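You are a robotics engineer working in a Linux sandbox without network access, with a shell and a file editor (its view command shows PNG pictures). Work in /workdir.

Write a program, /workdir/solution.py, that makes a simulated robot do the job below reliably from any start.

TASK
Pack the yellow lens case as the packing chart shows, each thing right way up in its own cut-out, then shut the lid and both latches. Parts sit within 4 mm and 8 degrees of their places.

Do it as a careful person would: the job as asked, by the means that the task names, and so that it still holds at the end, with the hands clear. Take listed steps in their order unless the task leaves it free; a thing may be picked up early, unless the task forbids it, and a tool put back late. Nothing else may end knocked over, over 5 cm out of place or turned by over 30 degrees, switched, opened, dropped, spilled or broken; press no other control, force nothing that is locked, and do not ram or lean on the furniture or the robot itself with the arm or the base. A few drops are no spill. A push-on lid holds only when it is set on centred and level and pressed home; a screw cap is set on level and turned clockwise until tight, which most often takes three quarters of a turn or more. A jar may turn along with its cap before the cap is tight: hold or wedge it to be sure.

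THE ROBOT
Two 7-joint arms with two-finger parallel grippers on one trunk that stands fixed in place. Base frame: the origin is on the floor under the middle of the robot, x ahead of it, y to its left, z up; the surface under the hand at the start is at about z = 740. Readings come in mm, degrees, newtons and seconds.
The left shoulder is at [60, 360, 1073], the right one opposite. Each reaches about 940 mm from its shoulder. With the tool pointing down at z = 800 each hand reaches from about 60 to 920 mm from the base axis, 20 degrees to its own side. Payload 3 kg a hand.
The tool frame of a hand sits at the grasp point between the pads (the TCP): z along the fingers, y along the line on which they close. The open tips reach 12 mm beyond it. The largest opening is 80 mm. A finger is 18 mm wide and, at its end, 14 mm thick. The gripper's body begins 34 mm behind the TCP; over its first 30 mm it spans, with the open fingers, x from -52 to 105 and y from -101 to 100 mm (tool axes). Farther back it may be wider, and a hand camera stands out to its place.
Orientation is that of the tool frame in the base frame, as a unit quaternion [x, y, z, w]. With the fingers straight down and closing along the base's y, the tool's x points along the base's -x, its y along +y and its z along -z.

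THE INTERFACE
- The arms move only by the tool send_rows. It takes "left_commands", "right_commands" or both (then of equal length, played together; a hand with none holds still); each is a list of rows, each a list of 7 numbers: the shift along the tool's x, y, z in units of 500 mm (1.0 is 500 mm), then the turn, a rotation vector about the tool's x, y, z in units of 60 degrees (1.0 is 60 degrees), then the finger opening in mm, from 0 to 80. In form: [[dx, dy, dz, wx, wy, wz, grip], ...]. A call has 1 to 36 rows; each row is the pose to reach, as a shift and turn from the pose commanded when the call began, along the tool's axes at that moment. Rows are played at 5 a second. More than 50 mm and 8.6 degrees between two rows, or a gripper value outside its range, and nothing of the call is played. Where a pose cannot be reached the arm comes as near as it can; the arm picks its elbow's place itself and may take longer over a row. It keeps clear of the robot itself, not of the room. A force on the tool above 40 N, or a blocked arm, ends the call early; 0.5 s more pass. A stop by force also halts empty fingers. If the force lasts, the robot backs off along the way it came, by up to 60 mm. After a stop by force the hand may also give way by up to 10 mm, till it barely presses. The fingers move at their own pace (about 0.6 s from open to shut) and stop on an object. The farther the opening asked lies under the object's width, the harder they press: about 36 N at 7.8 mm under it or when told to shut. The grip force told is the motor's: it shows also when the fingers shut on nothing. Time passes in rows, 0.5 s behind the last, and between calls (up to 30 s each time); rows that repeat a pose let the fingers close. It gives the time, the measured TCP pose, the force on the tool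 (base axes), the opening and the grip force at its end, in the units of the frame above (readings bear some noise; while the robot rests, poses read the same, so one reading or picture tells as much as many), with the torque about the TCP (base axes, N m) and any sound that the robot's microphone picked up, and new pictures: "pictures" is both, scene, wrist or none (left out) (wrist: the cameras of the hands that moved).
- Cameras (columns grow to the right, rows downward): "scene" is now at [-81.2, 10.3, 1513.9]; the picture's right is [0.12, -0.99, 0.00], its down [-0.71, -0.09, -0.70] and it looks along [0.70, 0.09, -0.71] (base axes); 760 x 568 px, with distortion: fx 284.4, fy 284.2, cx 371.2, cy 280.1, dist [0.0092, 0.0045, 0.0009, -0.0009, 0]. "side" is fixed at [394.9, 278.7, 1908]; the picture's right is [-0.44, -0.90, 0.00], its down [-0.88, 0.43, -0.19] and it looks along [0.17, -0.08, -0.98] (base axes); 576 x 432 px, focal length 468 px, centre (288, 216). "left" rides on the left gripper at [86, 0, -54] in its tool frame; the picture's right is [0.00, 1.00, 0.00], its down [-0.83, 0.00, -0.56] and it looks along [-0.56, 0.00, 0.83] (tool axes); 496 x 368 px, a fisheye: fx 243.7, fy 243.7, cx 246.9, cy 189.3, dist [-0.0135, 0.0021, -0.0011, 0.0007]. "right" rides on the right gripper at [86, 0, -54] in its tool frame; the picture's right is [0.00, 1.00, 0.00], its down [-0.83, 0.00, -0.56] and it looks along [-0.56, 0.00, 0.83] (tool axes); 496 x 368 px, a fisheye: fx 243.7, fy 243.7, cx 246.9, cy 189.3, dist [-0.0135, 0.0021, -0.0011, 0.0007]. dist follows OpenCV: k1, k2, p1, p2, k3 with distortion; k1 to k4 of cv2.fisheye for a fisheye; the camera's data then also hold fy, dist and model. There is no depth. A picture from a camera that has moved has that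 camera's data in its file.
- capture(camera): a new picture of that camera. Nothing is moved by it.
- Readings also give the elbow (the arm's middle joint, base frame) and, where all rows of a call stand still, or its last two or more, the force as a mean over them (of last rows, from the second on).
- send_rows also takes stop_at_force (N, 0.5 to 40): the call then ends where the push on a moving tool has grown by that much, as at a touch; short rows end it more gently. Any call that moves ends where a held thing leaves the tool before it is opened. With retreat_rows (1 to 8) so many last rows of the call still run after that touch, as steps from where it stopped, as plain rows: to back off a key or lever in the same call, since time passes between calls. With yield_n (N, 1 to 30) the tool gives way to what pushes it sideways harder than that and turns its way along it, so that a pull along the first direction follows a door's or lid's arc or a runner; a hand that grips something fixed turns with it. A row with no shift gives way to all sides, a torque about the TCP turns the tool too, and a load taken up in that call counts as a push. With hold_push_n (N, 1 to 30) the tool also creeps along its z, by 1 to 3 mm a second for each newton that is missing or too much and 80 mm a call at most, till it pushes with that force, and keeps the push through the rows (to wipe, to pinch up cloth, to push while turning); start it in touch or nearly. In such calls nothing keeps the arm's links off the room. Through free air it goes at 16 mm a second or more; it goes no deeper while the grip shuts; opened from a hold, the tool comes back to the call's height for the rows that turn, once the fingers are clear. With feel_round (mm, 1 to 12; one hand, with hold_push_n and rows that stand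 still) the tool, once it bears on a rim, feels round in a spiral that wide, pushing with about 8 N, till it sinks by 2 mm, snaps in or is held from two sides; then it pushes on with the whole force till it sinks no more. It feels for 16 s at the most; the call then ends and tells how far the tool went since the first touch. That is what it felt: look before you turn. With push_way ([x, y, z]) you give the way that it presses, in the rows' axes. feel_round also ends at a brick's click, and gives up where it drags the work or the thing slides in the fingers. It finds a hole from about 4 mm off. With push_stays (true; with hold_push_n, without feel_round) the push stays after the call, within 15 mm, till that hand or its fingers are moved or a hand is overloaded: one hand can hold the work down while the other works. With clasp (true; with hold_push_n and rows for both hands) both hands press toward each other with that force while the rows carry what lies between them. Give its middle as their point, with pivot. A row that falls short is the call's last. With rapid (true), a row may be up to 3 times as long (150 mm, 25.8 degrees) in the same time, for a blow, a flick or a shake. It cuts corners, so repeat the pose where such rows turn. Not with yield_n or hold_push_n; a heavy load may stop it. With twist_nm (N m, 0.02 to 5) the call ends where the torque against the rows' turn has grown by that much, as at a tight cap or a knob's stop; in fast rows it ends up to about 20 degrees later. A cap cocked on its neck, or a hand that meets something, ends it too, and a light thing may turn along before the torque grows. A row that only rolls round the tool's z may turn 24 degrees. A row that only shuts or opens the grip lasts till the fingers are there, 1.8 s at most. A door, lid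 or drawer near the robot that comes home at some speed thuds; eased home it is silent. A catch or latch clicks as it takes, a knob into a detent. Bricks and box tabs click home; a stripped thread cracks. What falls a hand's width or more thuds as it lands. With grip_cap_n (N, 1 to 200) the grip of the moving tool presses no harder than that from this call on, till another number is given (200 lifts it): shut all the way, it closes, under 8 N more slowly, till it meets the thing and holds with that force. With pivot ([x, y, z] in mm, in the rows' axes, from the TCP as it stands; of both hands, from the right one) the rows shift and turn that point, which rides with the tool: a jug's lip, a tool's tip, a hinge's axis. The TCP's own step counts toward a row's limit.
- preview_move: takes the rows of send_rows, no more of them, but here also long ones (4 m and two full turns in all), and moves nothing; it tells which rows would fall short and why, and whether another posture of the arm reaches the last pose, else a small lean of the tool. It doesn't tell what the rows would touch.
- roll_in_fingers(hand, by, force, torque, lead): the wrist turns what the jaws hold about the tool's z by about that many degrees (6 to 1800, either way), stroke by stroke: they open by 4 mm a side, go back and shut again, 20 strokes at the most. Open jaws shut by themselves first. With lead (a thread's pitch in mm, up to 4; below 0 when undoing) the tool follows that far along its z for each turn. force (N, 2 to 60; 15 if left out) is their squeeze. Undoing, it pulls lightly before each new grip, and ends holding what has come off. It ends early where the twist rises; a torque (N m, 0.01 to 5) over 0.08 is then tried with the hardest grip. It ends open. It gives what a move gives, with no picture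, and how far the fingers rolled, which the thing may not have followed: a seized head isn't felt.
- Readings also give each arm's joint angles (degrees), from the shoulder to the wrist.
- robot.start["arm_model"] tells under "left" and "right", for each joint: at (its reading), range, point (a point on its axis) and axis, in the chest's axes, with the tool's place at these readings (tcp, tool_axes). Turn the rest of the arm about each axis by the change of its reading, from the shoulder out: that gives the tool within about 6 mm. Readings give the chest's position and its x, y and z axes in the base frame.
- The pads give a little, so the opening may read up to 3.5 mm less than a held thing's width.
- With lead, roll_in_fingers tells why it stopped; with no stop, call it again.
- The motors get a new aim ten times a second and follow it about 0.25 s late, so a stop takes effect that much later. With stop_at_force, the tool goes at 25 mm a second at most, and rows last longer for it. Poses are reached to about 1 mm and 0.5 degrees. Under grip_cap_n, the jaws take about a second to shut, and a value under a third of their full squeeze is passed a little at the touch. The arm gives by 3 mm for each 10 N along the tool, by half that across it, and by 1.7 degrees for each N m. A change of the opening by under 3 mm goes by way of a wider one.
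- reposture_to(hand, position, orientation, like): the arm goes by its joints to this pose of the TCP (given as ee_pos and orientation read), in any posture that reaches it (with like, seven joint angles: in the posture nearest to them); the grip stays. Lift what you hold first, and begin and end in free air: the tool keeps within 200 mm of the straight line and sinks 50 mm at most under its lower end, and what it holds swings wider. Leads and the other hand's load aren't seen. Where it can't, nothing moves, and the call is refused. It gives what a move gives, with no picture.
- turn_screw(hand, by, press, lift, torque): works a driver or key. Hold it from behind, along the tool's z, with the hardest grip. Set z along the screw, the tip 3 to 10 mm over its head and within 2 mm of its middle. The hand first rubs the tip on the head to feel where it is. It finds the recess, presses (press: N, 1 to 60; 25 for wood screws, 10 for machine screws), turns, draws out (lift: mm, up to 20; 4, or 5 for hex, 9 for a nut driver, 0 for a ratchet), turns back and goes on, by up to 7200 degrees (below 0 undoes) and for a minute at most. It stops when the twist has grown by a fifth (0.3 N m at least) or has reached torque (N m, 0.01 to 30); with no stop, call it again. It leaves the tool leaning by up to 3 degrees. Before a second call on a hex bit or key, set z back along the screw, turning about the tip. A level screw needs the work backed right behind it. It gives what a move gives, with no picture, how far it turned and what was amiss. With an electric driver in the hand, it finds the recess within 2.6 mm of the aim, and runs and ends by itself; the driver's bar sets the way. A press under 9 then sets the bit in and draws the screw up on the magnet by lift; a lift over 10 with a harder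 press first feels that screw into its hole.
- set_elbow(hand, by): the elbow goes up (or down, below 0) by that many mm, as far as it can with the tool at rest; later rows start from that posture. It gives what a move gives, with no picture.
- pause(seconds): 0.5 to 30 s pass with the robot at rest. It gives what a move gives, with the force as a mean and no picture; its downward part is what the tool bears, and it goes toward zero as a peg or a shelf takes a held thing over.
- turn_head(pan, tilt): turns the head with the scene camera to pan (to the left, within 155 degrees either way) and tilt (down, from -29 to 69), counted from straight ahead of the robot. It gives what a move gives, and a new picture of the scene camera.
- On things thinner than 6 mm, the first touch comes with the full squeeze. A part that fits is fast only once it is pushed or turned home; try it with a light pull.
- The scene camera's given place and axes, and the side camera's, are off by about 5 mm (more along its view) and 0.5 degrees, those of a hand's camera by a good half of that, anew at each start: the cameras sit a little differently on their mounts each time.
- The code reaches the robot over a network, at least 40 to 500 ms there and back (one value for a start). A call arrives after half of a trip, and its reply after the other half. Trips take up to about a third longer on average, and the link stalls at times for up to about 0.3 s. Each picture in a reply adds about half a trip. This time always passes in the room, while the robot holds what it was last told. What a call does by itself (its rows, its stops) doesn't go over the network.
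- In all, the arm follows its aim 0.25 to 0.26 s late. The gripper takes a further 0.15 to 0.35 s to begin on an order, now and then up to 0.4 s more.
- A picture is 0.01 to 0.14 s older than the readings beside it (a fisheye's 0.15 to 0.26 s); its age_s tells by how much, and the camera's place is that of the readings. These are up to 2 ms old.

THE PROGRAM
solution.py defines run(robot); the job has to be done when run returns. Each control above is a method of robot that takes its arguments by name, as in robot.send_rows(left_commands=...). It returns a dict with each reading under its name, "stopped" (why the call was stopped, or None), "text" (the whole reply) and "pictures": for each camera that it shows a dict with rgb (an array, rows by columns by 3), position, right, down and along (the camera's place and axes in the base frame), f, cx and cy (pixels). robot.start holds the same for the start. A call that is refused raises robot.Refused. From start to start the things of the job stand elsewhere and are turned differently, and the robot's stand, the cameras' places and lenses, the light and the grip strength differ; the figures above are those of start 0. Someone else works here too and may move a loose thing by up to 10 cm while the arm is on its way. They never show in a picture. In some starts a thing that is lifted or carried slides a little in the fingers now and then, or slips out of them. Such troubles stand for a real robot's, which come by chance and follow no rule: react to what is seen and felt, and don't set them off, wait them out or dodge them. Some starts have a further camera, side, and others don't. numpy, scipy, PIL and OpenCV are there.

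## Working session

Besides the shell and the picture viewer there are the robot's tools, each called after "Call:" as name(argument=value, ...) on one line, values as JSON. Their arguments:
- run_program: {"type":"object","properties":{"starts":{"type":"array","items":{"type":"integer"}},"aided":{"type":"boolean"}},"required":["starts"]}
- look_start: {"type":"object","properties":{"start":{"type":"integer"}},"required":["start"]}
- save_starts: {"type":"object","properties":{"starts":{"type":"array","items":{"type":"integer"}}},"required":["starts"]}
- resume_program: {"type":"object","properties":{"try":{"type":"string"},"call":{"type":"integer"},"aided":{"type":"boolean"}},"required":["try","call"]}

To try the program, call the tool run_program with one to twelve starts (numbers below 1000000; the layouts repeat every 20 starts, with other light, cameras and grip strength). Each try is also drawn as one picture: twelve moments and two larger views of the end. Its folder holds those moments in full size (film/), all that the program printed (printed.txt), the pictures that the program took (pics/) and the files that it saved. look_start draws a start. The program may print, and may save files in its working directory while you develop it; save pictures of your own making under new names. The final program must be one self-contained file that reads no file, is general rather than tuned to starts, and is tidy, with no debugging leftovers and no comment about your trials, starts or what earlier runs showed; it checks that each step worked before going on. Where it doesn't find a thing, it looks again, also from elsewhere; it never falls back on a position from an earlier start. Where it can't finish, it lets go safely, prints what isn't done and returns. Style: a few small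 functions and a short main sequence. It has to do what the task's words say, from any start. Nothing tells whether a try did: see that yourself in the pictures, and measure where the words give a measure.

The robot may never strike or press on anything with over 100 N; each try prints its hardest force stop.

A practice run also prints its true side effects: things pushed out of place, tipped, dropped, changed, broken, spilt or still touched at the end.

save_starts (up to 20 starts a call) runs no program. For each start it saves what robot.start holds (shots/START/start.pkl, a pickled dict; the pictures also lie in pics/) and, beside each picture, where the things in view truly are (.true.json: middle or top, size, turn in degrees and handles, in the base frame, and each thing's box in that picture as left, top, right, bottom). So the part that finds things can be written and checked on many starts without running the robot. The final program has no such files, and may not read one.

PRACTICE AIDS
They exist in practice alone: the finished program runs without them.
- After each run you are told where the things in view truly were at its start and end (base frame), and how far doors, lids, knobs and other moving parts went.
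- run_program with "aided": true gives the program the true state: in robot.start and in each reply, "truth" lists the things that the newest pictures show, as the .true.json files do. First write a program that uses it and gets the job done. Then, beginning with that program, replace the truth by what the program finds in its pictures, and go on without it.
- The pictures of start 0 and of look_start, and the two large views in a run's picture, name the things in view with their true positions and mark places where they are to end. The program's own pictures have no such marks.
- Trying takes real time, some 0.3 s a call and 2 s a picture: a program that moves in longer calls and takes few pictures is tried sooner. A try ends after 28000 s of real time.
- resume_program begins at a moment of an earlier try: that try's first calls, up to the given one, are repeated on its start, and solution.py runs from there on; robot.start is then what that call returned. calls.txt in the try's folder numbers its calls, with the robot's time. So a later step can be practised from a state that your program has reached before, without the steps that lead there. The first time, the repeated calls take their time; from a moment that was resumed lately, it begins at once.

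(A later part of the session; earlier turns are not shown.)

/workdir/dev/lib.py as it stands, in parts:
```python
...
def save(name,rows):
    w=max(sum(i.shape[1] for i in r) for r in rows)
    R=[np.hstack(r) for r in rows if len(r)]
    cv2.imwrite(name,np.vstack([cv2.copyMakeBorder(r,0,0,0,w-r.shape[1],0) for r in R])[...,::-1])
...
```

```bash
cd /workdir && ls runs/027_start161 runs/027_start161/film && ls runs/027_start161/pics | tail -40 && cat dev/ev.sh
```

```text
runs/027_start161:
calls.txt
film
film.png
pics
printed.txt
solution.py

runs/027_start161/film:
00_0s.png
01_22s.png
02_50s.png
03_73s.png
04_127s.png
05_158s.png
06_210s.png
07_263s.png
08_333s.png
09_415s.png
10_514s.png
11_630s.png
261_left.json
261_left.png
268_right.json
268_right.png
270_right.json
270_right.png
272_right.json
272_right.png
279_right.json
279_right.png
285_right.json
285_right.png
290_right.json
290_right.png
293_right.json
293_right.png
295_right.json
295_right.png
303_right.json
303_right.png
309_right.json
309_right.png
312_right.json
312_right.png
315_right.json
315_right.png
318_right.json
318_right.png
320_right.json
320_right.png
323_right.json
323_right.png
327_right.json
327_right.png
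341_right.json
341_right.png
351_right.json
351_right.png
367_left.json
367_left.png
#!/bin/bash
# ev.sh RUN a b: main events
grep -E "STOP|DROP|REFUSED|anyhow|plan |drag|push|PRINT|${4:-xxxx}" /workdir/runs/$1/notes.txt | sed -E 's/ +/ /g; s/\[ /[/g; s/ \]/]/g; s/; the commanded.*//; s/ [0-9]+s / /; s/\[[0-9., ]+,[0-9., ]+\]$//; s/Setback: //; s/stopped in row/row/; s/\(the readings.*//; s/\.[0-9]([] ])/\1/' | grep -v "practice drop" | awk -v a=$2 -v b=$3 '{k=substr($1,2)+0; if(k>=a&&k<=b) print}' | cut -c1-120
```

View /workdir/runs/027_start161/film.png

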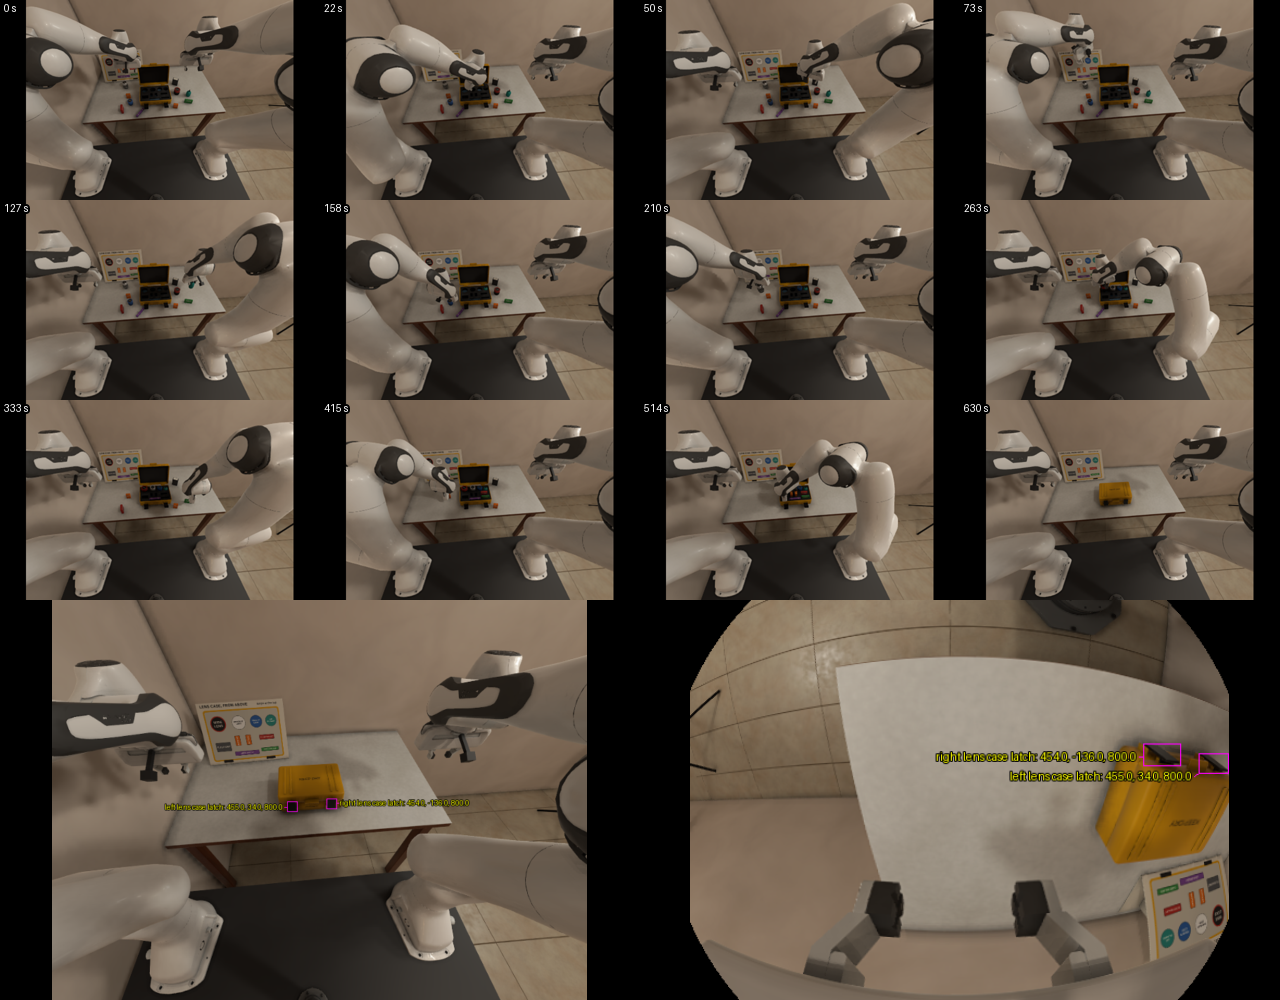

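```bash
cd /workdir && for s in 161 164 165 171; do echo == $s; ls runs/027_start$s/pics/*.png | tail -16 | xargs -n1 basename | tr '\n' ' '; echo; done; tail -45 runs/027_start161/calls.txt | cut -c1-130; sed -n '/^def run/,$p' solution.py
```

```text
== 161
279_right.png 285_right.png 290_right.png 293_right.png 295_right.png 303_right.png 309_right.png 312_right.png 315_right.png 318_right.png 320_right.png 323_right.png 327_right.png 341_right.png 351_right.png 367_left.png 
== 164
292_right.png 299_right.png 304_right.png 306_right.png 308_right.png 317_right.png 322_right.png 325_right.png 328_right.png 332_right.png 334_right.png 337_right.png 340_right.png 354_right.png 365_right.png 380_left.png 
== 165
571_left.png 577_left.png 581_left.png 583_left.png 585_left.png 593_left.png 599_left.png 602_left.png 605_left.png 608_left.png 610_left.png 613_left.png 616_left.png 630_left.png 646_right.png 656_right.png 
== 171
328_left.png 336_left.png 341_right.png 343_right.png 345_right.png 353_right.png 359_right.png 362_right.png 365_right.png 369_right.png 371_right.png 374_right.png 377_right.png 391_right.png 401_right.png 417_left.png 
282 537.4 s capture
283 539.4 s reposture_to
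284 542.7 s reposture_to
285 542.9 s capture
286 544.6 s reposture_to
287 546.1 s reposture_to
288 547.8 s reposture_to
289 549.2 s send_rows
290 552.0 s send_rows
291 555.1 s send_rows
292 563.0 s send_rows
293 566.0 s send_rows
294 570.6 s send_rows
295 572.3 s send_rows
296 574.2 s send_rows
297 575.4 s reposture_to
298 575.6 s capture
299 577.1 s reposture_to
300 578.5 s reposture_to
301 580.8 s send_rows
302 583.5 s send_rows
303 586.7 s send_rows
304 591.0 s send_rows
305 592.8 s send_rows
306 594.3 s send_rows
307 595.8 s reposture_to
308 596.1 s capture
309 598.4 s reposture_to
310 600.0 s reposture_to
311 601.5 s reposture_to
312 603.2 s reposture_to
313 604.7 s reposture_to
314 606.5 s reposture_to
315 608.2 s reposture_to
316 609.9 s send_rows
317 612.7 s send_rows
318 615.6 s send_rows
319 620.0 s send_rows
320 621.7 s send_rows
321 623.2 s send_rows
322 624.8 s reposture_to
323 625.0 s capture
324 626.7 s reposture_to
325 628.1 s reposture_to
326 629.6 s reposture_to
def run(robot):
    job = Job(robot)
    done = repeat(job, look_about, 1) and repeat(job, pack, 4) and repeat(job, shut, 2)
    repeat(job, clear_hands, 2)
    if done:
        print("The case is packed, and its lid and both latches are shut.")
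    else:
        print("Not done:", *[f"packing the {thing.name};" for thing in job.scene.loose()],
              "shutting the lid and the latches." if job.scene.lid else "shutting both latches.")
```

```bash
cd /workdir && python3 - <<'E'
from PIL import Image, ImageDraw
sel={161:['312_right','318_right','323_right'],164:['325_right','332_right','337_right'],165:['602_left','608_left','613_left'],171:['362_right','369_right','374_right']}
W=Image.new('RGB',(496*3,368*4))
for r,(s,ns) in enumerate(sel.items()):
    for c,n in enumerate(ns):
        im=Image.open(f'runs/027_start{s}/pics/{n}.png').convert('RGB').point(lambda v:min(255,int(255*(v/255)**0.7)))
        ImageDraw.Draw(im).text((4,4),f'{s} {n}',fill=(255,255,0))
        W.paste(im,(496*c,368*r))
W.save('/tmp/chk027.png')
E
```

```text
(no output)
```

View /tmp/chk027.png

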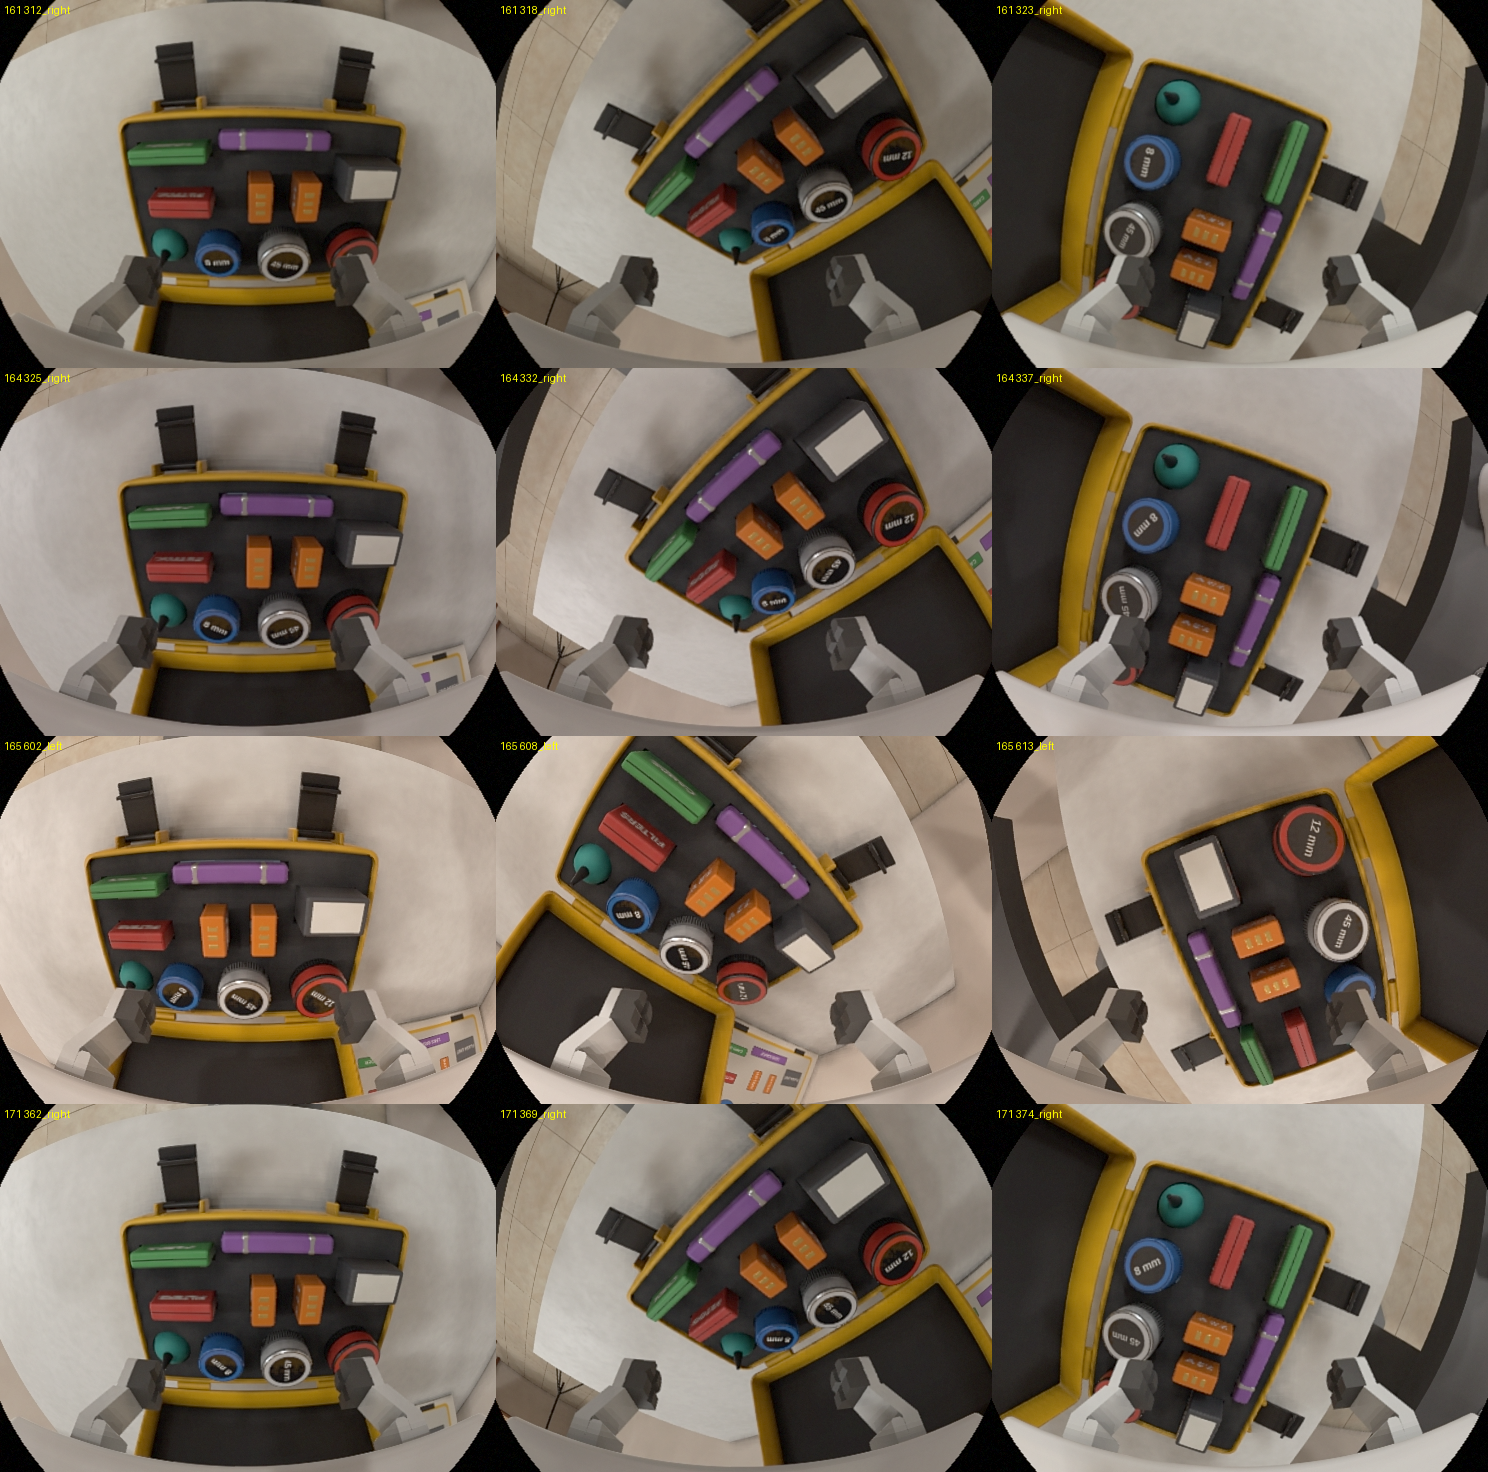

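```bash
cd /workdir && sed -n 420,900p solution.py
```

```text
        pixels, shown = view.shows(points, solids)
        facing = np.maximum((unit(ray) * normals).sum(-1) - glancing, 0)
        weight = shown * facing * (view.focal[0] / np.linalg.norm(ray, axis=-1))
        labels = view.label_at(pixels)
        agrees = (labels & colours) > 0
        weight = weight * np.where(agrees | (labels <= DARK), 1, 0.5)
        right, total = right + (weight * agrees) @ groups, total + weight @ groups
        seen += (weight * (backdrop is None or colours & backdrop(points, view.eye()) == 0)).sum(1)
    share = np.sqrt(total) + 1e-9
    score = np.exp((np.log((right + 0.05) / (total + 0.5)) * share).sum(1) / share.sum(1))
    return score, seen / len(skin)


def outline(shape, eye):
    """Points, tangents and inner colours of the edges that show from an eye in the shape's frame."""
    edges = shape.edges[(unit(eye - shape.edges[:, :3]) * shape.edges[:, 6:9]).sum(1) > 0.1]
    edges = edges[:, [0, 1, 2, 3, 4, 5, 9]]
    if shape.hull is not None:
        ahead = unit(-eye)
        right = unit(np.cross(ahead, (0.31, 0.53, 0.79)))
        rays = shape.hull - eye
        flat = np.c_[rays @ right, rays @ np.cross(right, ahead)] / (rays @ ahead)[:, None]
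        corners = shape.hull[cv2.convexHull(flat.astype(np.float32), returnPoints=False)[:, 0]]
        sides = np.roll(corners, -1, 0) - corners
        lengths = np.linalg.norm(sides, axis=1)
        ends = np.cumsum(lengths)
        marks = np.arange(1, ends[-1], max(2, ends[-1] / 120))
        k = np.searchsorted(ends, marks)
        points = corners[k] + unit(sides[k]) * (marks - ends[k] + lengths[k])[:, None]
        colours = shape.skin[shape.tree.query(points)[1], 6]
        edges = np.vstack([edges, np.c_[points, unit(sides[k]), colours][colours != DARK | PALE]])
    return edges[:, :3], edges[:, 3:6], edges[:, 6].astype(int)


def match_edges(shape, pose, view, solids, reach):
    """Looks up to reach mm across each edge of the shape for that edge in the picture. Gives the edge
    points, the pixels found for them, the edges' normals there, and how many were looked for."""
    points, tangents, colours = outline(shape, apply(inverse(pose), view.eye()))
    pixels, shown = view.shows(apply(pose, points), solids)
    points, tangents, colours, pixels = points[shown], tangents[shown], colours[shown, None], pixels[shown]
    along = unit(view.pixels(apply(pose, points + 0.1 * tangents)) - pixels)
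    normals = np.c_[-along[:, 1], along[:, 0]]
    reach = np.clip(reach * view.focal[0] / np.linalg.norm(view.eye() - pose[:3, 3]), 2, 40)
    steps = np.arange(-np.ceil(reach) - 4, np.ceil(reach) + 4.1, 0.5)
    lines = pixels[:, None] + steps[:, None] * normals[:, None]
    seen, inside = view.colour_at(lines), (view.label_at(lines) & colours) > 0
    signal = np.where(colours == CUT_OUT, 22 * (0.6 * seen[..., 2] - seen[..., 0]), inside)
    summed = np.cumsum(signal, axis=1)
    fall = (2 * summed[:, 7:-8] - summed[:, 3:-12] - summed[:, 11:-4]) / 4
    best = (np.minimum(fall, 1 + 0.1 * fall) * np.exp(-0.5 * (steps[7:-8] / reach)**2)).argmax(1)
    row = np.arange(len(points))[:, None]
    near = 7 + best[:, None] + np.arange(-3, 4)
    slope = np.where(colours == CUT_OUT, np.maximum(-np.diff(signal, axis=1), 0),
                     np.linalg.norm(np.diff(seen**2, axis=1), axis=-1))[row, near]**2
    offset = (slope * (steps[near] + 0.25)).sum(1) / (slope.sum(1) + 1e-12)
    found = fall[row[:, 0], best] > 0.55
    expected = found | (colours[:, 0] != PALE) & ~(inside.all(1) & (colours[:, 0] & DARK > 0))
    return points[found], (pixels + offset[:, None] * normals)[found], normals[found], expected.sum()


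ON_TABLE, ANY_WAY = (30, 30, 1e-3, 1e-3, 1e-3, 30), (8, 8, 8, 15, 15, 15)
MOUNT_SLACK = (3, 3, 5, 0.4, 0.4, 0.4)


def fit(shape, pose, views, solids=(), slack=ON_TABLE, reaches=(8, 4, 2, 1), axes=np.eye(3), calibrate=False):
    """Moves the pose, within its slack along the axes, till the shape's edges lie on those in the
    pictures; it can correct the cameras' mounts as well. Gives the pose and the share of edges that fit."""
    mounts = list({id(v.mount): v.mount for v in views}.values()) if calibrate else []
    slot = {id(m): slice(6 * k + 6, 6 * k + 12) for k, m in enumerate(mounts)}
    stiffness = 1 / np.r_[slack, MOUNT_SLACK * len(mounts)]**2
    change, start = np.zeros(len(stiffness)), pose
    for reach in reaches:
        matches = [match_edges(shape, pose, view, solids, reach) for view in views]

        def misses(state):
            moved = nudged(start, state, axes)
            return np.concatenate([
                ((v.pixels(apply(moved, points), state[slot[id(v.mount)]] if mounts else 0.0) - found) * normals).sum(1)
                for v, (points, found, normals, _) in zip(views, matches)])

        miss, step = misses(change), 0 * change
        slopes = np.stack([(misses(change + 0.01 * way) - miss) / 0.01 for way in np.eye(len(change))], 1)
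        prior = np.concatenate([change[:6], *mounts])
        for scale in np.geomspace(max(reach, 1), max(reach / 4, 0.5), 6):
            weights = 0.5 / (1 + ((miss + slopes @ step) / scale)**2)**2
            step = -np.linalg.solve(slopes.T * weights @ slopes + np.diag(stiffness),
                                    slopes.T @ (weights * miss) + stiffness * prior)
        change[:6] += step[:6]
        for mount in mounts:
            mount += step[slot[id(mount)]]
        pose = nudged(start, change, axes)
    return pose, (np.abs(miss + slopes @ step) < 1.2).sum() / (sum(m[3] for m in matches) + 10)


def grid(low, high, step):
    """Level points from one corner to the other."""
    ticks = [np.arange(a, b + 1e-6, step) for a, b in zip(low[:2], high[:2])]
    return np.stack(np.meshgrid(*ticks, [low[2]]), -1).reshape(-1, 3)


def scattered(rest, spots, yaws):
    """The resting pose, turned to each yaw and set down at each spot."""
    poses = np.repeat([frame(turn=Z * yaw) @ rest for yaw in yaws], len(spots), 0)
    poses[:, :3, 3] += np.tile(spots, (len(yaws), 1))
    return poses


def follow(shape, pose, views, solids=(), slack=ON_TABLE, **options):
    """The fitted pose and its quality, from 0 to 1."""
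    if shape.round and abs(pose[2, 2]) > 0.99 and "axes" not in options:
        slack = (*slack[:5], 1e-3)
    pose, share = fit(shape, pose, views, solids, slack, **options)
    return pose, np.sqrt(share) * likeness(shape, pose[None], views, solids)[0][0]


def search(shape, poses, views, solids=(), slack=ON_TABLE, step=8, tries=4, flips=(UPRIGHT,),
           room=lambda points: True, backdrop=None):
    """Refines the likeliest of these poses, each also with these flips, as far as there is room for them.
    Gives the best one and its quality."""
    def weigh(poses, most):
        score, seen = np.hstack([likeness(shape, poses[k:k + 2000], views, solids, most, backdrop)
                                 for k in range(0, len(poses), 2000)])
        likely = score > 0.2
        score[likely] *= room(apply(poses[likely], shape.core))
        return score * likely, seen / (seen + 0.02)

    chance, spread = np.random.default_rng(0), np.minimum(slack, (step,) * 3 + (10,) * 3)
    found, merits = [(None, 0.0)], np.prod(weigh(poses, 100), 0) if len(poses) else np.zeros(1)
    while len(found) <= tries * len(flips) and merits.max() > 0.25:
        pose = poses[merits.argmax()]
        merits[(np.linalg.norm((poses - pose)[:, :3, 3], axis=1) < 2.5 * step)
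               & (np.abs((poses[:, :3, :3] * pose[:3, :3]).sum(1))[:, [0, 2]].min(1) > 0.83)] = 0
        for size in (1, 0.6, 0.6, 0.3, 0.3)[::1 if slack is ANY_WAY else 2]:
            changes = [0 * spread, *chance.normal(0, size * spread, (150, 6))]
            near = np.array([nudged(pose, change, np.eye(3)) for change in changes])
            pose = near[np.prod(weigh(near, 250), 0).argmax()]
        for flip in flips:
            fitted, quality = follow(shape, pose @ flip, views, solids, slack)
            (score,), (seen,) = weigh(fitted[None], 250)
            found.append((fitted, quality * np.sqrt(seen) * (score > 0)))
    return max(found, key=lambda pair: pair[1])


def paleness(skin, views, solids, facing):
    """How near to white the pictures are at those skin points that face them at least this much."""
    seen = [np.zeros(0)]
    for view in views:
        pixels, shown = view.shows(skin[:, :3], solids)
        shown &= dot(unit(view.eye() - skin[:, :3]), skin[:, 3:6])[:, 0] > facing
        colours = view.colour_at(pixels[shown])
        seen.append(colours.min(1) / (colours.max(1) + 1e-3))
    return np.concatenate(seen)


def lettering_fit(shape, pose, views, solids, facing=0.25):
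    """Above 0 if the pictures are paler than the body where the lettering belongs, below 0 if they are not."""
    if shape.lettering is None:
        return 0
    body, marks = (paleness(placed(pose, skin), views, solids, facing) for skin in (shape.skin, shape.lettering))
    return (marks - np.median(body) - 0.11).sum() if len(body) else 0


def read_top(shape, pose, views, solids):
    """Of the poses that have the same outline, the one that the lettering fits best."""
    poses = [pose @ frame(turn=Y * turn) for turn in range(0, 360, 90 if shape.size[0] == shape.size[2] else 180)]
    return max(poses, key=lambda pose: lettering_fit(shape, pose, views, solids))


# -------------------------------------------------------------------------------------- arms

class Trouble(Exception):
    """A step did not go as planned."""


def tool(at, yaw=0.0, tilt=0.0):
    """Fingers down, closing along y, camera toward -x; then leaned away from the camera and turned."""
    return frame(at, Z * yaw) @ frame(turn=Y * (180 + tilt))


def yaw_of(pose):
    return np.degrees(np.arctan2(-pose[0, 1], pose[1, 1]))


PALM = np.vstack([rows_of(box_points(low, high, step), 3) for low, high, step in (
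    ((-15, -101, -50), (15, 101, -34), 16), ((-22, -101, -100), (22, 101, -70), 26),
    ((-53, -17, -85), (-29, 17, -44), 21), ((-40, -88, -155), (40, 88, -120), 45))]
    + [[(92, 0, -66, 24), (60, 0, -80, 12), (0, 0, -120, 48), (0, 0, -207, 60), (0, 0, -250, 50)],
       [(0, y, -130, 36) for y in (-54, -30, 30, 54)]])
FINGER = np.array([(x, y, z) for x in (-9, -3, 3, 9) for y, z in (
    (0, 12), (7, 12), (14, 12), (14, 2), (14, -8), (20, -18), (26, -28), (0, 2), (0, -8), (6, -25))], float)
CAMERA = np.array([86, 0, -54])
UPPER_ARM, FOREARM = 326.6, 392.8
JOINTS_LOW, JOINTS_HIGH = (-100, -70, -1, 49, -95, 10, -195), (100, 88, 1, 167, 95, 160, 105)


def corner_angle(a, b, opposite):
    return np.arccos(np.clip((a**2 + b**2 - opposite**2) / (2 * a * b), -1, 1))


def hand_balls(opening):
    finger = FINGER + Y * opening / 2
    return np.vstack([rows_of(finger, 0), rows_of(finger * (1, -1, 1), 0), PALM])


@dataclass
class Load:
    """A thing in the fingers, its pose in the tool's frame and its width between the pads."""
    thing: object
    held: np.ndarray
    width: float

    def points(self):
        return apply(self.held, self.thing.shape.surface)

    def solids(self, hand):
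        return self.thing.shape.solids(hand @ self.held, 2)


class Arm:
    """One arm: where it can go, and the calls that take it there."""

    def __init__(self, robot, side):
        self.robot, self.side, self.sign = robot, side, 1 if side == "left" else -1
        self.reply = robot.start
        self.shoulder = (np.array(robot.start["chest position"])
                         + robot.start["arm_model"][side]["point"][0] @ np.array(robot.start["chest axes"]))
        self.aim, self.opening = self.pose(), min(80.0, self.reading("grip_width"))
        self.mount, self.load, self.retreat = np.zeros(6), None, []
        self.rest, self.fence = None, self.shoulder[None, :2] * (1, -1)

    def reading(self, name):
        return self.reply[f"{self.side}_{name}"]

    def pose(self):
        return frame(self.reading("ee_pos"), Rotation.from_quat(self.reading("orientation")).as_rotvec(degrees=True))

    def posture(self, poses):
        """With the elbow straight up: which poses are in easy reach and clear of the fence (the other arm
        at rest), the joint angles, and balls round the forearm and the elbow."""
        ahead = poses[:, :3, 2]
        flange = poses[:, :3, 3] - 207 * ahead
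        forearm = unit(unit(flange - self.shoulder) - 0.6 * Z)
        for _ in range(8):
            out = unit(forearm - dot(forearm, ahead) * ahead)
            wrist = flange - 88 * out
            span, level = np.linalg.norm(wrist - self.shoulder, axis=1, keepdims=True), unit(wrist - self.shoulder)
            dip = corner_angle(span, FOREARM, UPPER_ARM) + np.radians(12.1)
            forearm = level * np.cos(dip) - unit(Z - level[:, 2:] * level) * np.sin(dip)
        inward, across = self.sign * np.cross(ahead, out), self.sign * unit(np.cross(level, Z))
        lean = np.arccos(level[:, 2:]) - corner_angle(span, UPPER_ARM, FOREARM)
        joints = np.degrees(np.hstack([
            -self.sign * np.arctan2(level[:, 1:2], level[:, :1]), lean, 0 * span,
            np.pi - corner_angle(UPPER_ARM, FOREARM, span),
            -self.sign * np.arctan2(dot(np.cross(across, inward), forearm), dot(across, inward)),
            np.arccos(dot(forearm, ahead)),
            np.arctan2(dot(poses[:, :3, 0], inward), -dot(poses[:, :3, 0], out))])) + (0, -14.6, 0, 26.7, 0, 0, 0)
        joints[:, 6] = (joints[:, 6] + 225) % 360 - 225
        clear = np.linalg.norm(flange[:, None, :2] - self.fence, axis=-1).min(1) > 200
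        balls = [wrist + inward * aside - forearm * back
                 for aside, back in ((0, 0), (85, 0), (75, 80), (45, 170), (0, 270))]
        balls.append(self.shoulder + UPPER_ARM * (unit(level * (1, 1, 0)) * np.sin(lean) + Z * np.cos(lean)))
        return clear & ((joints > JOINTS_LOW) & (joints < JOINTS_HIGH)).all(1), joints, np.stack(balls, 1)

    def balls(self, poses, opening):
        """Middles and radii of balls that cover the hand and the forearm at each pose."""
        hand = hand_balls(opening)
        return (np.concatenate([apply(poses, hand[:, :3]), self.posture(poses)[2]], 1),
                np.r_[hand[:, 3], 62, 58, 52, 62, 72, 105])

    def solids(self, pose):
        """The arm at this pose, for the other one to keep clear of."""
        middles, radii = self.balls(pose[None], 80)
        return [block(pose, (-25, -103, -100), (25, 103, -30)), block(pose, (-45, -92, -160), (45, 92, -100)),
                *[(frame(middle), (radius,) * 3, True) for middle, radius in zip(middles[0], radii) if radius > 20]]

    def line(self, keys, step=35.0, turn=8.0):
        """Poses along straight lines through the keys, turning the way that the last joint allows."""
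        poses, twists = [keys[0]], self.posture(np.array(keys))[1][:, 6]
        for a, b, twist in zip(keys, keys[1:], self.sign * np.diff(twists)):
            yaw = twist + (yaw_of(b) - yaw_of(a) - twist + 180) % 360 - 180
            lean = turn_of(inverse(a) @ frame(turn=-Z * yaw) @ b)
            count = int(max(distance(a, b) / step, (abs(yaw) + np.linalg.norm(lean)) / turn) + 0.999) or 1
            for part in np.arange(1, count + 1) / count:
                poses.append(frame(turn=Z * yaw * part) @ a @ frame(turn=lean * part))
                poses[-1][:3, 3] = a[:3, 3] + part * (b[:3, 3] - a[:3, 3])
        return np.array(poses)

    def send(self, poses, **options):
        """Plays the poses as rows. Gives the reason if the robot stopped early."""
        for first in range(0, len(poses), 36):
            steps = inverse(self.aim) @ np.array(poses[first:first + 36])
            rows = [[*map(float, s[:3, 3] / 500), *map(float, turn_of(s) / 60), float(self.opening)] for s in steps]
            self.reply = self.robot.send_rows(**{f"{self.side}_commands": rows}, **options)
            self.aim = self.pose() if "hold_push_n" in options else self.aim @ steps[-1]
            if self.reply["stopped"] or distance(self.aim, self.pose()) > 15:
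                self.aim = self.pose()
                return self.reply["stopped"] or "it fell short"
        return None

    def move(self, *keys, step=35.0, turn=8.0, **options):
        stop = self.send([*self.line([self.aim, *keys], step, turn)[1:], keys[-1]], **options)
        if stop:
            raise Trouble(f"the {self.side} arm stopped: {stop}")

    def swing(self, keys):
        """Goes by the joints, which keeps the elbow up, in hops short enough to stay near the straight lines."""
        for key in keys:
            path = self.line([self.aim, key], 10, 3)
            steps = np.linalg.norm(np.diff(path[:, :3], axis=0), axis=1)
            gone = np.cumsum(np.hypot(steps[:, 3] / 160, steps[:, 2] / 0.4))
            for pose in [*path[1:][np.searchsorted(gone, np.linspace(0, gone[-1], int(gone[-1]) + 2)[1:-1])], key]:
                self.hop(pose)

    def hop(self, pose):
        try:
            self.reply = self.robot.reposture_to(
                hand=self.side, position=pose[:3, 3].tolist(), like=self.posture(pose[None])[1][0].tolist(),
                orientation=Rotation.from_matrix(pose[:3, :3]).as_quat().tolist())
        except self.robot.Refused:
            return self.move(pose)
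        self.aim = self.pose() if self.reply["stopped"] else pose
        if self.reply["stopped"]:
            raise Trouble(f"the {self.side} arm stopped: {self.reply['stopped']}")

    def feel(self, *keys, force=5.0, step=4.0):
        """Moves slowly and tells whether a touch ended the move."""
        return bool(self.send(self.line([self.aim, *keys], step, 2)[1:], stop_at_force=force))

    def press(self, poses, force, **options):
        """Plays the poses while the hand presses straight down."""
        self.send(poses, hold_push_n=force, push_way=(-self.aim[2, :3]).tolist(), **options)

    def settle(self, goal, within=0.8):
        """Steers the aim till the measured pose is the goal."""
        for _ in range(3):
            miss = np.r_[(goal - self.pose())[:3, 3], turn_of(goal @ inverse(self.pose()))]
            if np.linalg.norm(miss * (1, 1, 0.3, 0.7, 0.7, 0.7)) < within:
                return
            self.send([nudged(self.aim, 0.75 * np.clip(miss, -4, 4), np.eye(3))])

    def grip(self, opening, **options):
        self.opening = opening
        self.send([self.aim] * (5 if opening == 0 else 3), **options)
        return self.reading("grip_width")

    def holds(self):
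        return self.load is not None and self.reading("grip_width") > self.load.width - 8

    def look(self):
        pose, gap = self.pose(), self.reading("grip_width") / 2
        blinds = [block(pose, (-25, -103, -100), (19, 103, -33))]
        for side in (pose, pose @ frame(turn=Z * 180)):
            blinds += [block(side, (-11, gap - 0.5, -12), (11, gap + 16, 13.5)),
                       block(side, (-12, gap + 2, -40), (12, gap + 29, -8))]
        return View(self.robot.capture(camera=self.side)["pictures"][self.side], self.mount, blinds)


# ------------------------------------------------------------------------------------- scene

TABLE_HEIGHT, TABLE_LOW, TABLE_HIGH = 740, (-215, -600, -100), (490, 600, 0)
LEANING = [frame(turn=turn) for turn in ((0, 45, 0), (0, 135, 0), (45, 0, 0), (135, 0, 0))]


@dataclass(eq=False)
class Thing:
    """A row of the chart and what is known of that thing."""
    name: str
    shape: Shape
    colour: int
    floor: tuple
    turn: float
    hold: float
    pose: np.ndarray = None
    lost_at: np.ndarray = None
    packed: bool = False
    put_off: bool = False
    setbacks: int = 0

    def is_upright(self):
        return self.pose[2, 2] > 0.9

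    def lose(self, near=None):
        """Forgets the thing's pose, and notes where to look for it first."""
        self.lost_at = self.pose if near is None else near
        self.pose, self.packed = None, False


class Scene:
    """Where the table, the case, the chart's board and the things were last seen."""

    def __init__(self):
        self.table = self.case = self.board = None
        self.lid, self.latched, self.holder = LID_OPEN, set(), []
        self.things = [Thing(*row) for row in CHART]

    def seat(self, thing):
        return self.case @ frame(thing.floor + Z * thing.shape.size[2] / 2, Z * thing.turn)

    def loose(self):
        return [thing for thing in self.things if not thing.packed]

    def missing(self):
        return [thing for thing in self.loose() if thing.pose is None and not thing.put_off]

    def found(self):
        return [thing for thing in self.loose() if thing.pose is not None]

    def lid_solids(self):
        lid = self.case @ lid_frame(self.lid)
        return [block(lid, (-95, -140, RIM), (95, 140, LID_TOP)), block(lid, (-116, -30, 74), (-95, 30, 86))]

    def latch_solids(self):
        poses = [self.case @ latch_frame(side, 0 if side in self.latched else LATCH_OPEN) for side in LATCH_PIVOTS]
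        return [block(pose, (-6, -18, -8), (8, 18, 62)) for pose in poses]

    def thing_solids(self, but=None, margin=3):
        poses = [(t, self.seat(t) if t.packed else t.pose) for t in self.things if t is not but]
        return [solid for thing, pose in poses if pose is not None for solid in thing.shape.solids(pose, margin)]

    def solids(self, but=None, margin=4, foam=FOAM):
        """All that stands on the table, with a margin round the things, so that none is taken for its twin."""
        board = [] if self.board is None else [block(self.board, (-150, -212, -150), (162, 212, 1))]
        return [block(self.case, (-95, -140, 0), (95, 140, foam)), block(self.case, (95, -112, 52), (107, 112, 72)),
                *self.lid_solids(), *self.latch_solids(), *board, *self.thing_solids(but, margin)]

    def obstacles(self, but=None, foam=FOAM):
        """The same with the case's rim, the table and the walls beside and behind it."""
        rim = [block(self.case, low, high) for low, high in (
            ((-95, -140, 0), (-89, 140, RIM)), ((89, -140, 0), (95, 140, RIM)),
            ((-95, -140, 0), (95, -134, RIM)), ((-95, 134, 0), (95, 140, RIM)))]
        room = [block(self.table, (-400, -900, -100), TABLE_HIGH), block(self.table, (-600, 605, 0), (900, 900, 900)),
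                block(self.table, (505, -900, 0), (900, 900, 900))]
        return Solids(self.solids(but, 0, foam) + rim + room + self.holder)

    def room_for(self, thing, on_case=False):
        """A test of whether there is room for each set of a thing's inner points: off the case or on it,
        even in an empty cut-out."""
        solids, into = self.obstacles(thing), inverse(self.case)
        hollows = Solids([solid for other in self.loose() for solid in other.shape.solids(self.seat(other), 3)])

        def test(points):
            free = (solids.gaps(points[:, :, None]).min(0) > 0) | (hollows.gaps(points[:, :, None]).min(0) < 0)
            return (free.all(1) & ((np.abs(apply(into, points.mean(1))[:, :2]) < (102, 147)).all(1) == on_case)
                    & (apply(inverse(self.table), points.mean(1))[:, 0] > TABLE_LOW[0] - 5))
        return test

    def backdrop(self, points, eye):
        """The colours that show behind points over the case anyway: the foam's, and beside it any plain one."""
        rays, eye = (points - eye) @ self.case[:3, :3], apply(inverse(self.case), eye)
        behind = eye + rays * (FOAM - eye[2]) / rays[..., 2:]
        return np.where((np.abs(behind[..., :2]) < (88, 133)).all(-1), DARK, DARK | PALE)

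    def looks(self, thing):
        """The thing's shape as it shows against what it lies on."""
        return self.height(thing.pose) > 50 and thing.shape.on_dark or thing.shape

    def height(self, pose):
        return pose[2, 3] - self.case[2, 3]

    def at_height(self, pose, height):
        return shifted(pose, Z * (height - self.height(pose)))

    def find_case(self, views):
        """Searches for the case, open or shut, near its last place if it has one. Tells whether it was found."""
        first = self.case is None
        spots = (grid((300, -400, TABLE_HEIGHT), (900, 400), 20) if first
                 else self.case[:3, 3] + grid((-120, -120, 0), (120, 120), 15))
        poses = scattered(UPRIGHT, spots, range(-40, 41, 10))
        found = [(*search(shape, poses, views, step=16, tries=3), lid)
                 for shape, lid in ((CASE, LID_OPEN), (SHUT_CASE, 0))[:1 if first else 2]]
        pose, quality, lid = max(found, key=lambda option: option[1])
        if quality < (0.35 if first else 0.2):
            return False
        self.case, self.lid = pose, lid
        return True

    def follow_case(self, views):
        """Refits the case, which slides easily. Gives the quality of the fit."""
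        shape, solids = (CASE, self.thing_solids() + self.lid_solids()) if self.lid else (SHUT_CASE, ())
        pose, quality = follow(shape, self.case, views, solids, (5, 5, 1e-3, 1e-3, 1e-3, 2), reaches=(5, 2, 1))
        if quality > 0.5 and (distance(pose, self.case) > 1.5 or abs(yaw_of(pose) - yaw_of(self.case)) > 0.7):
```

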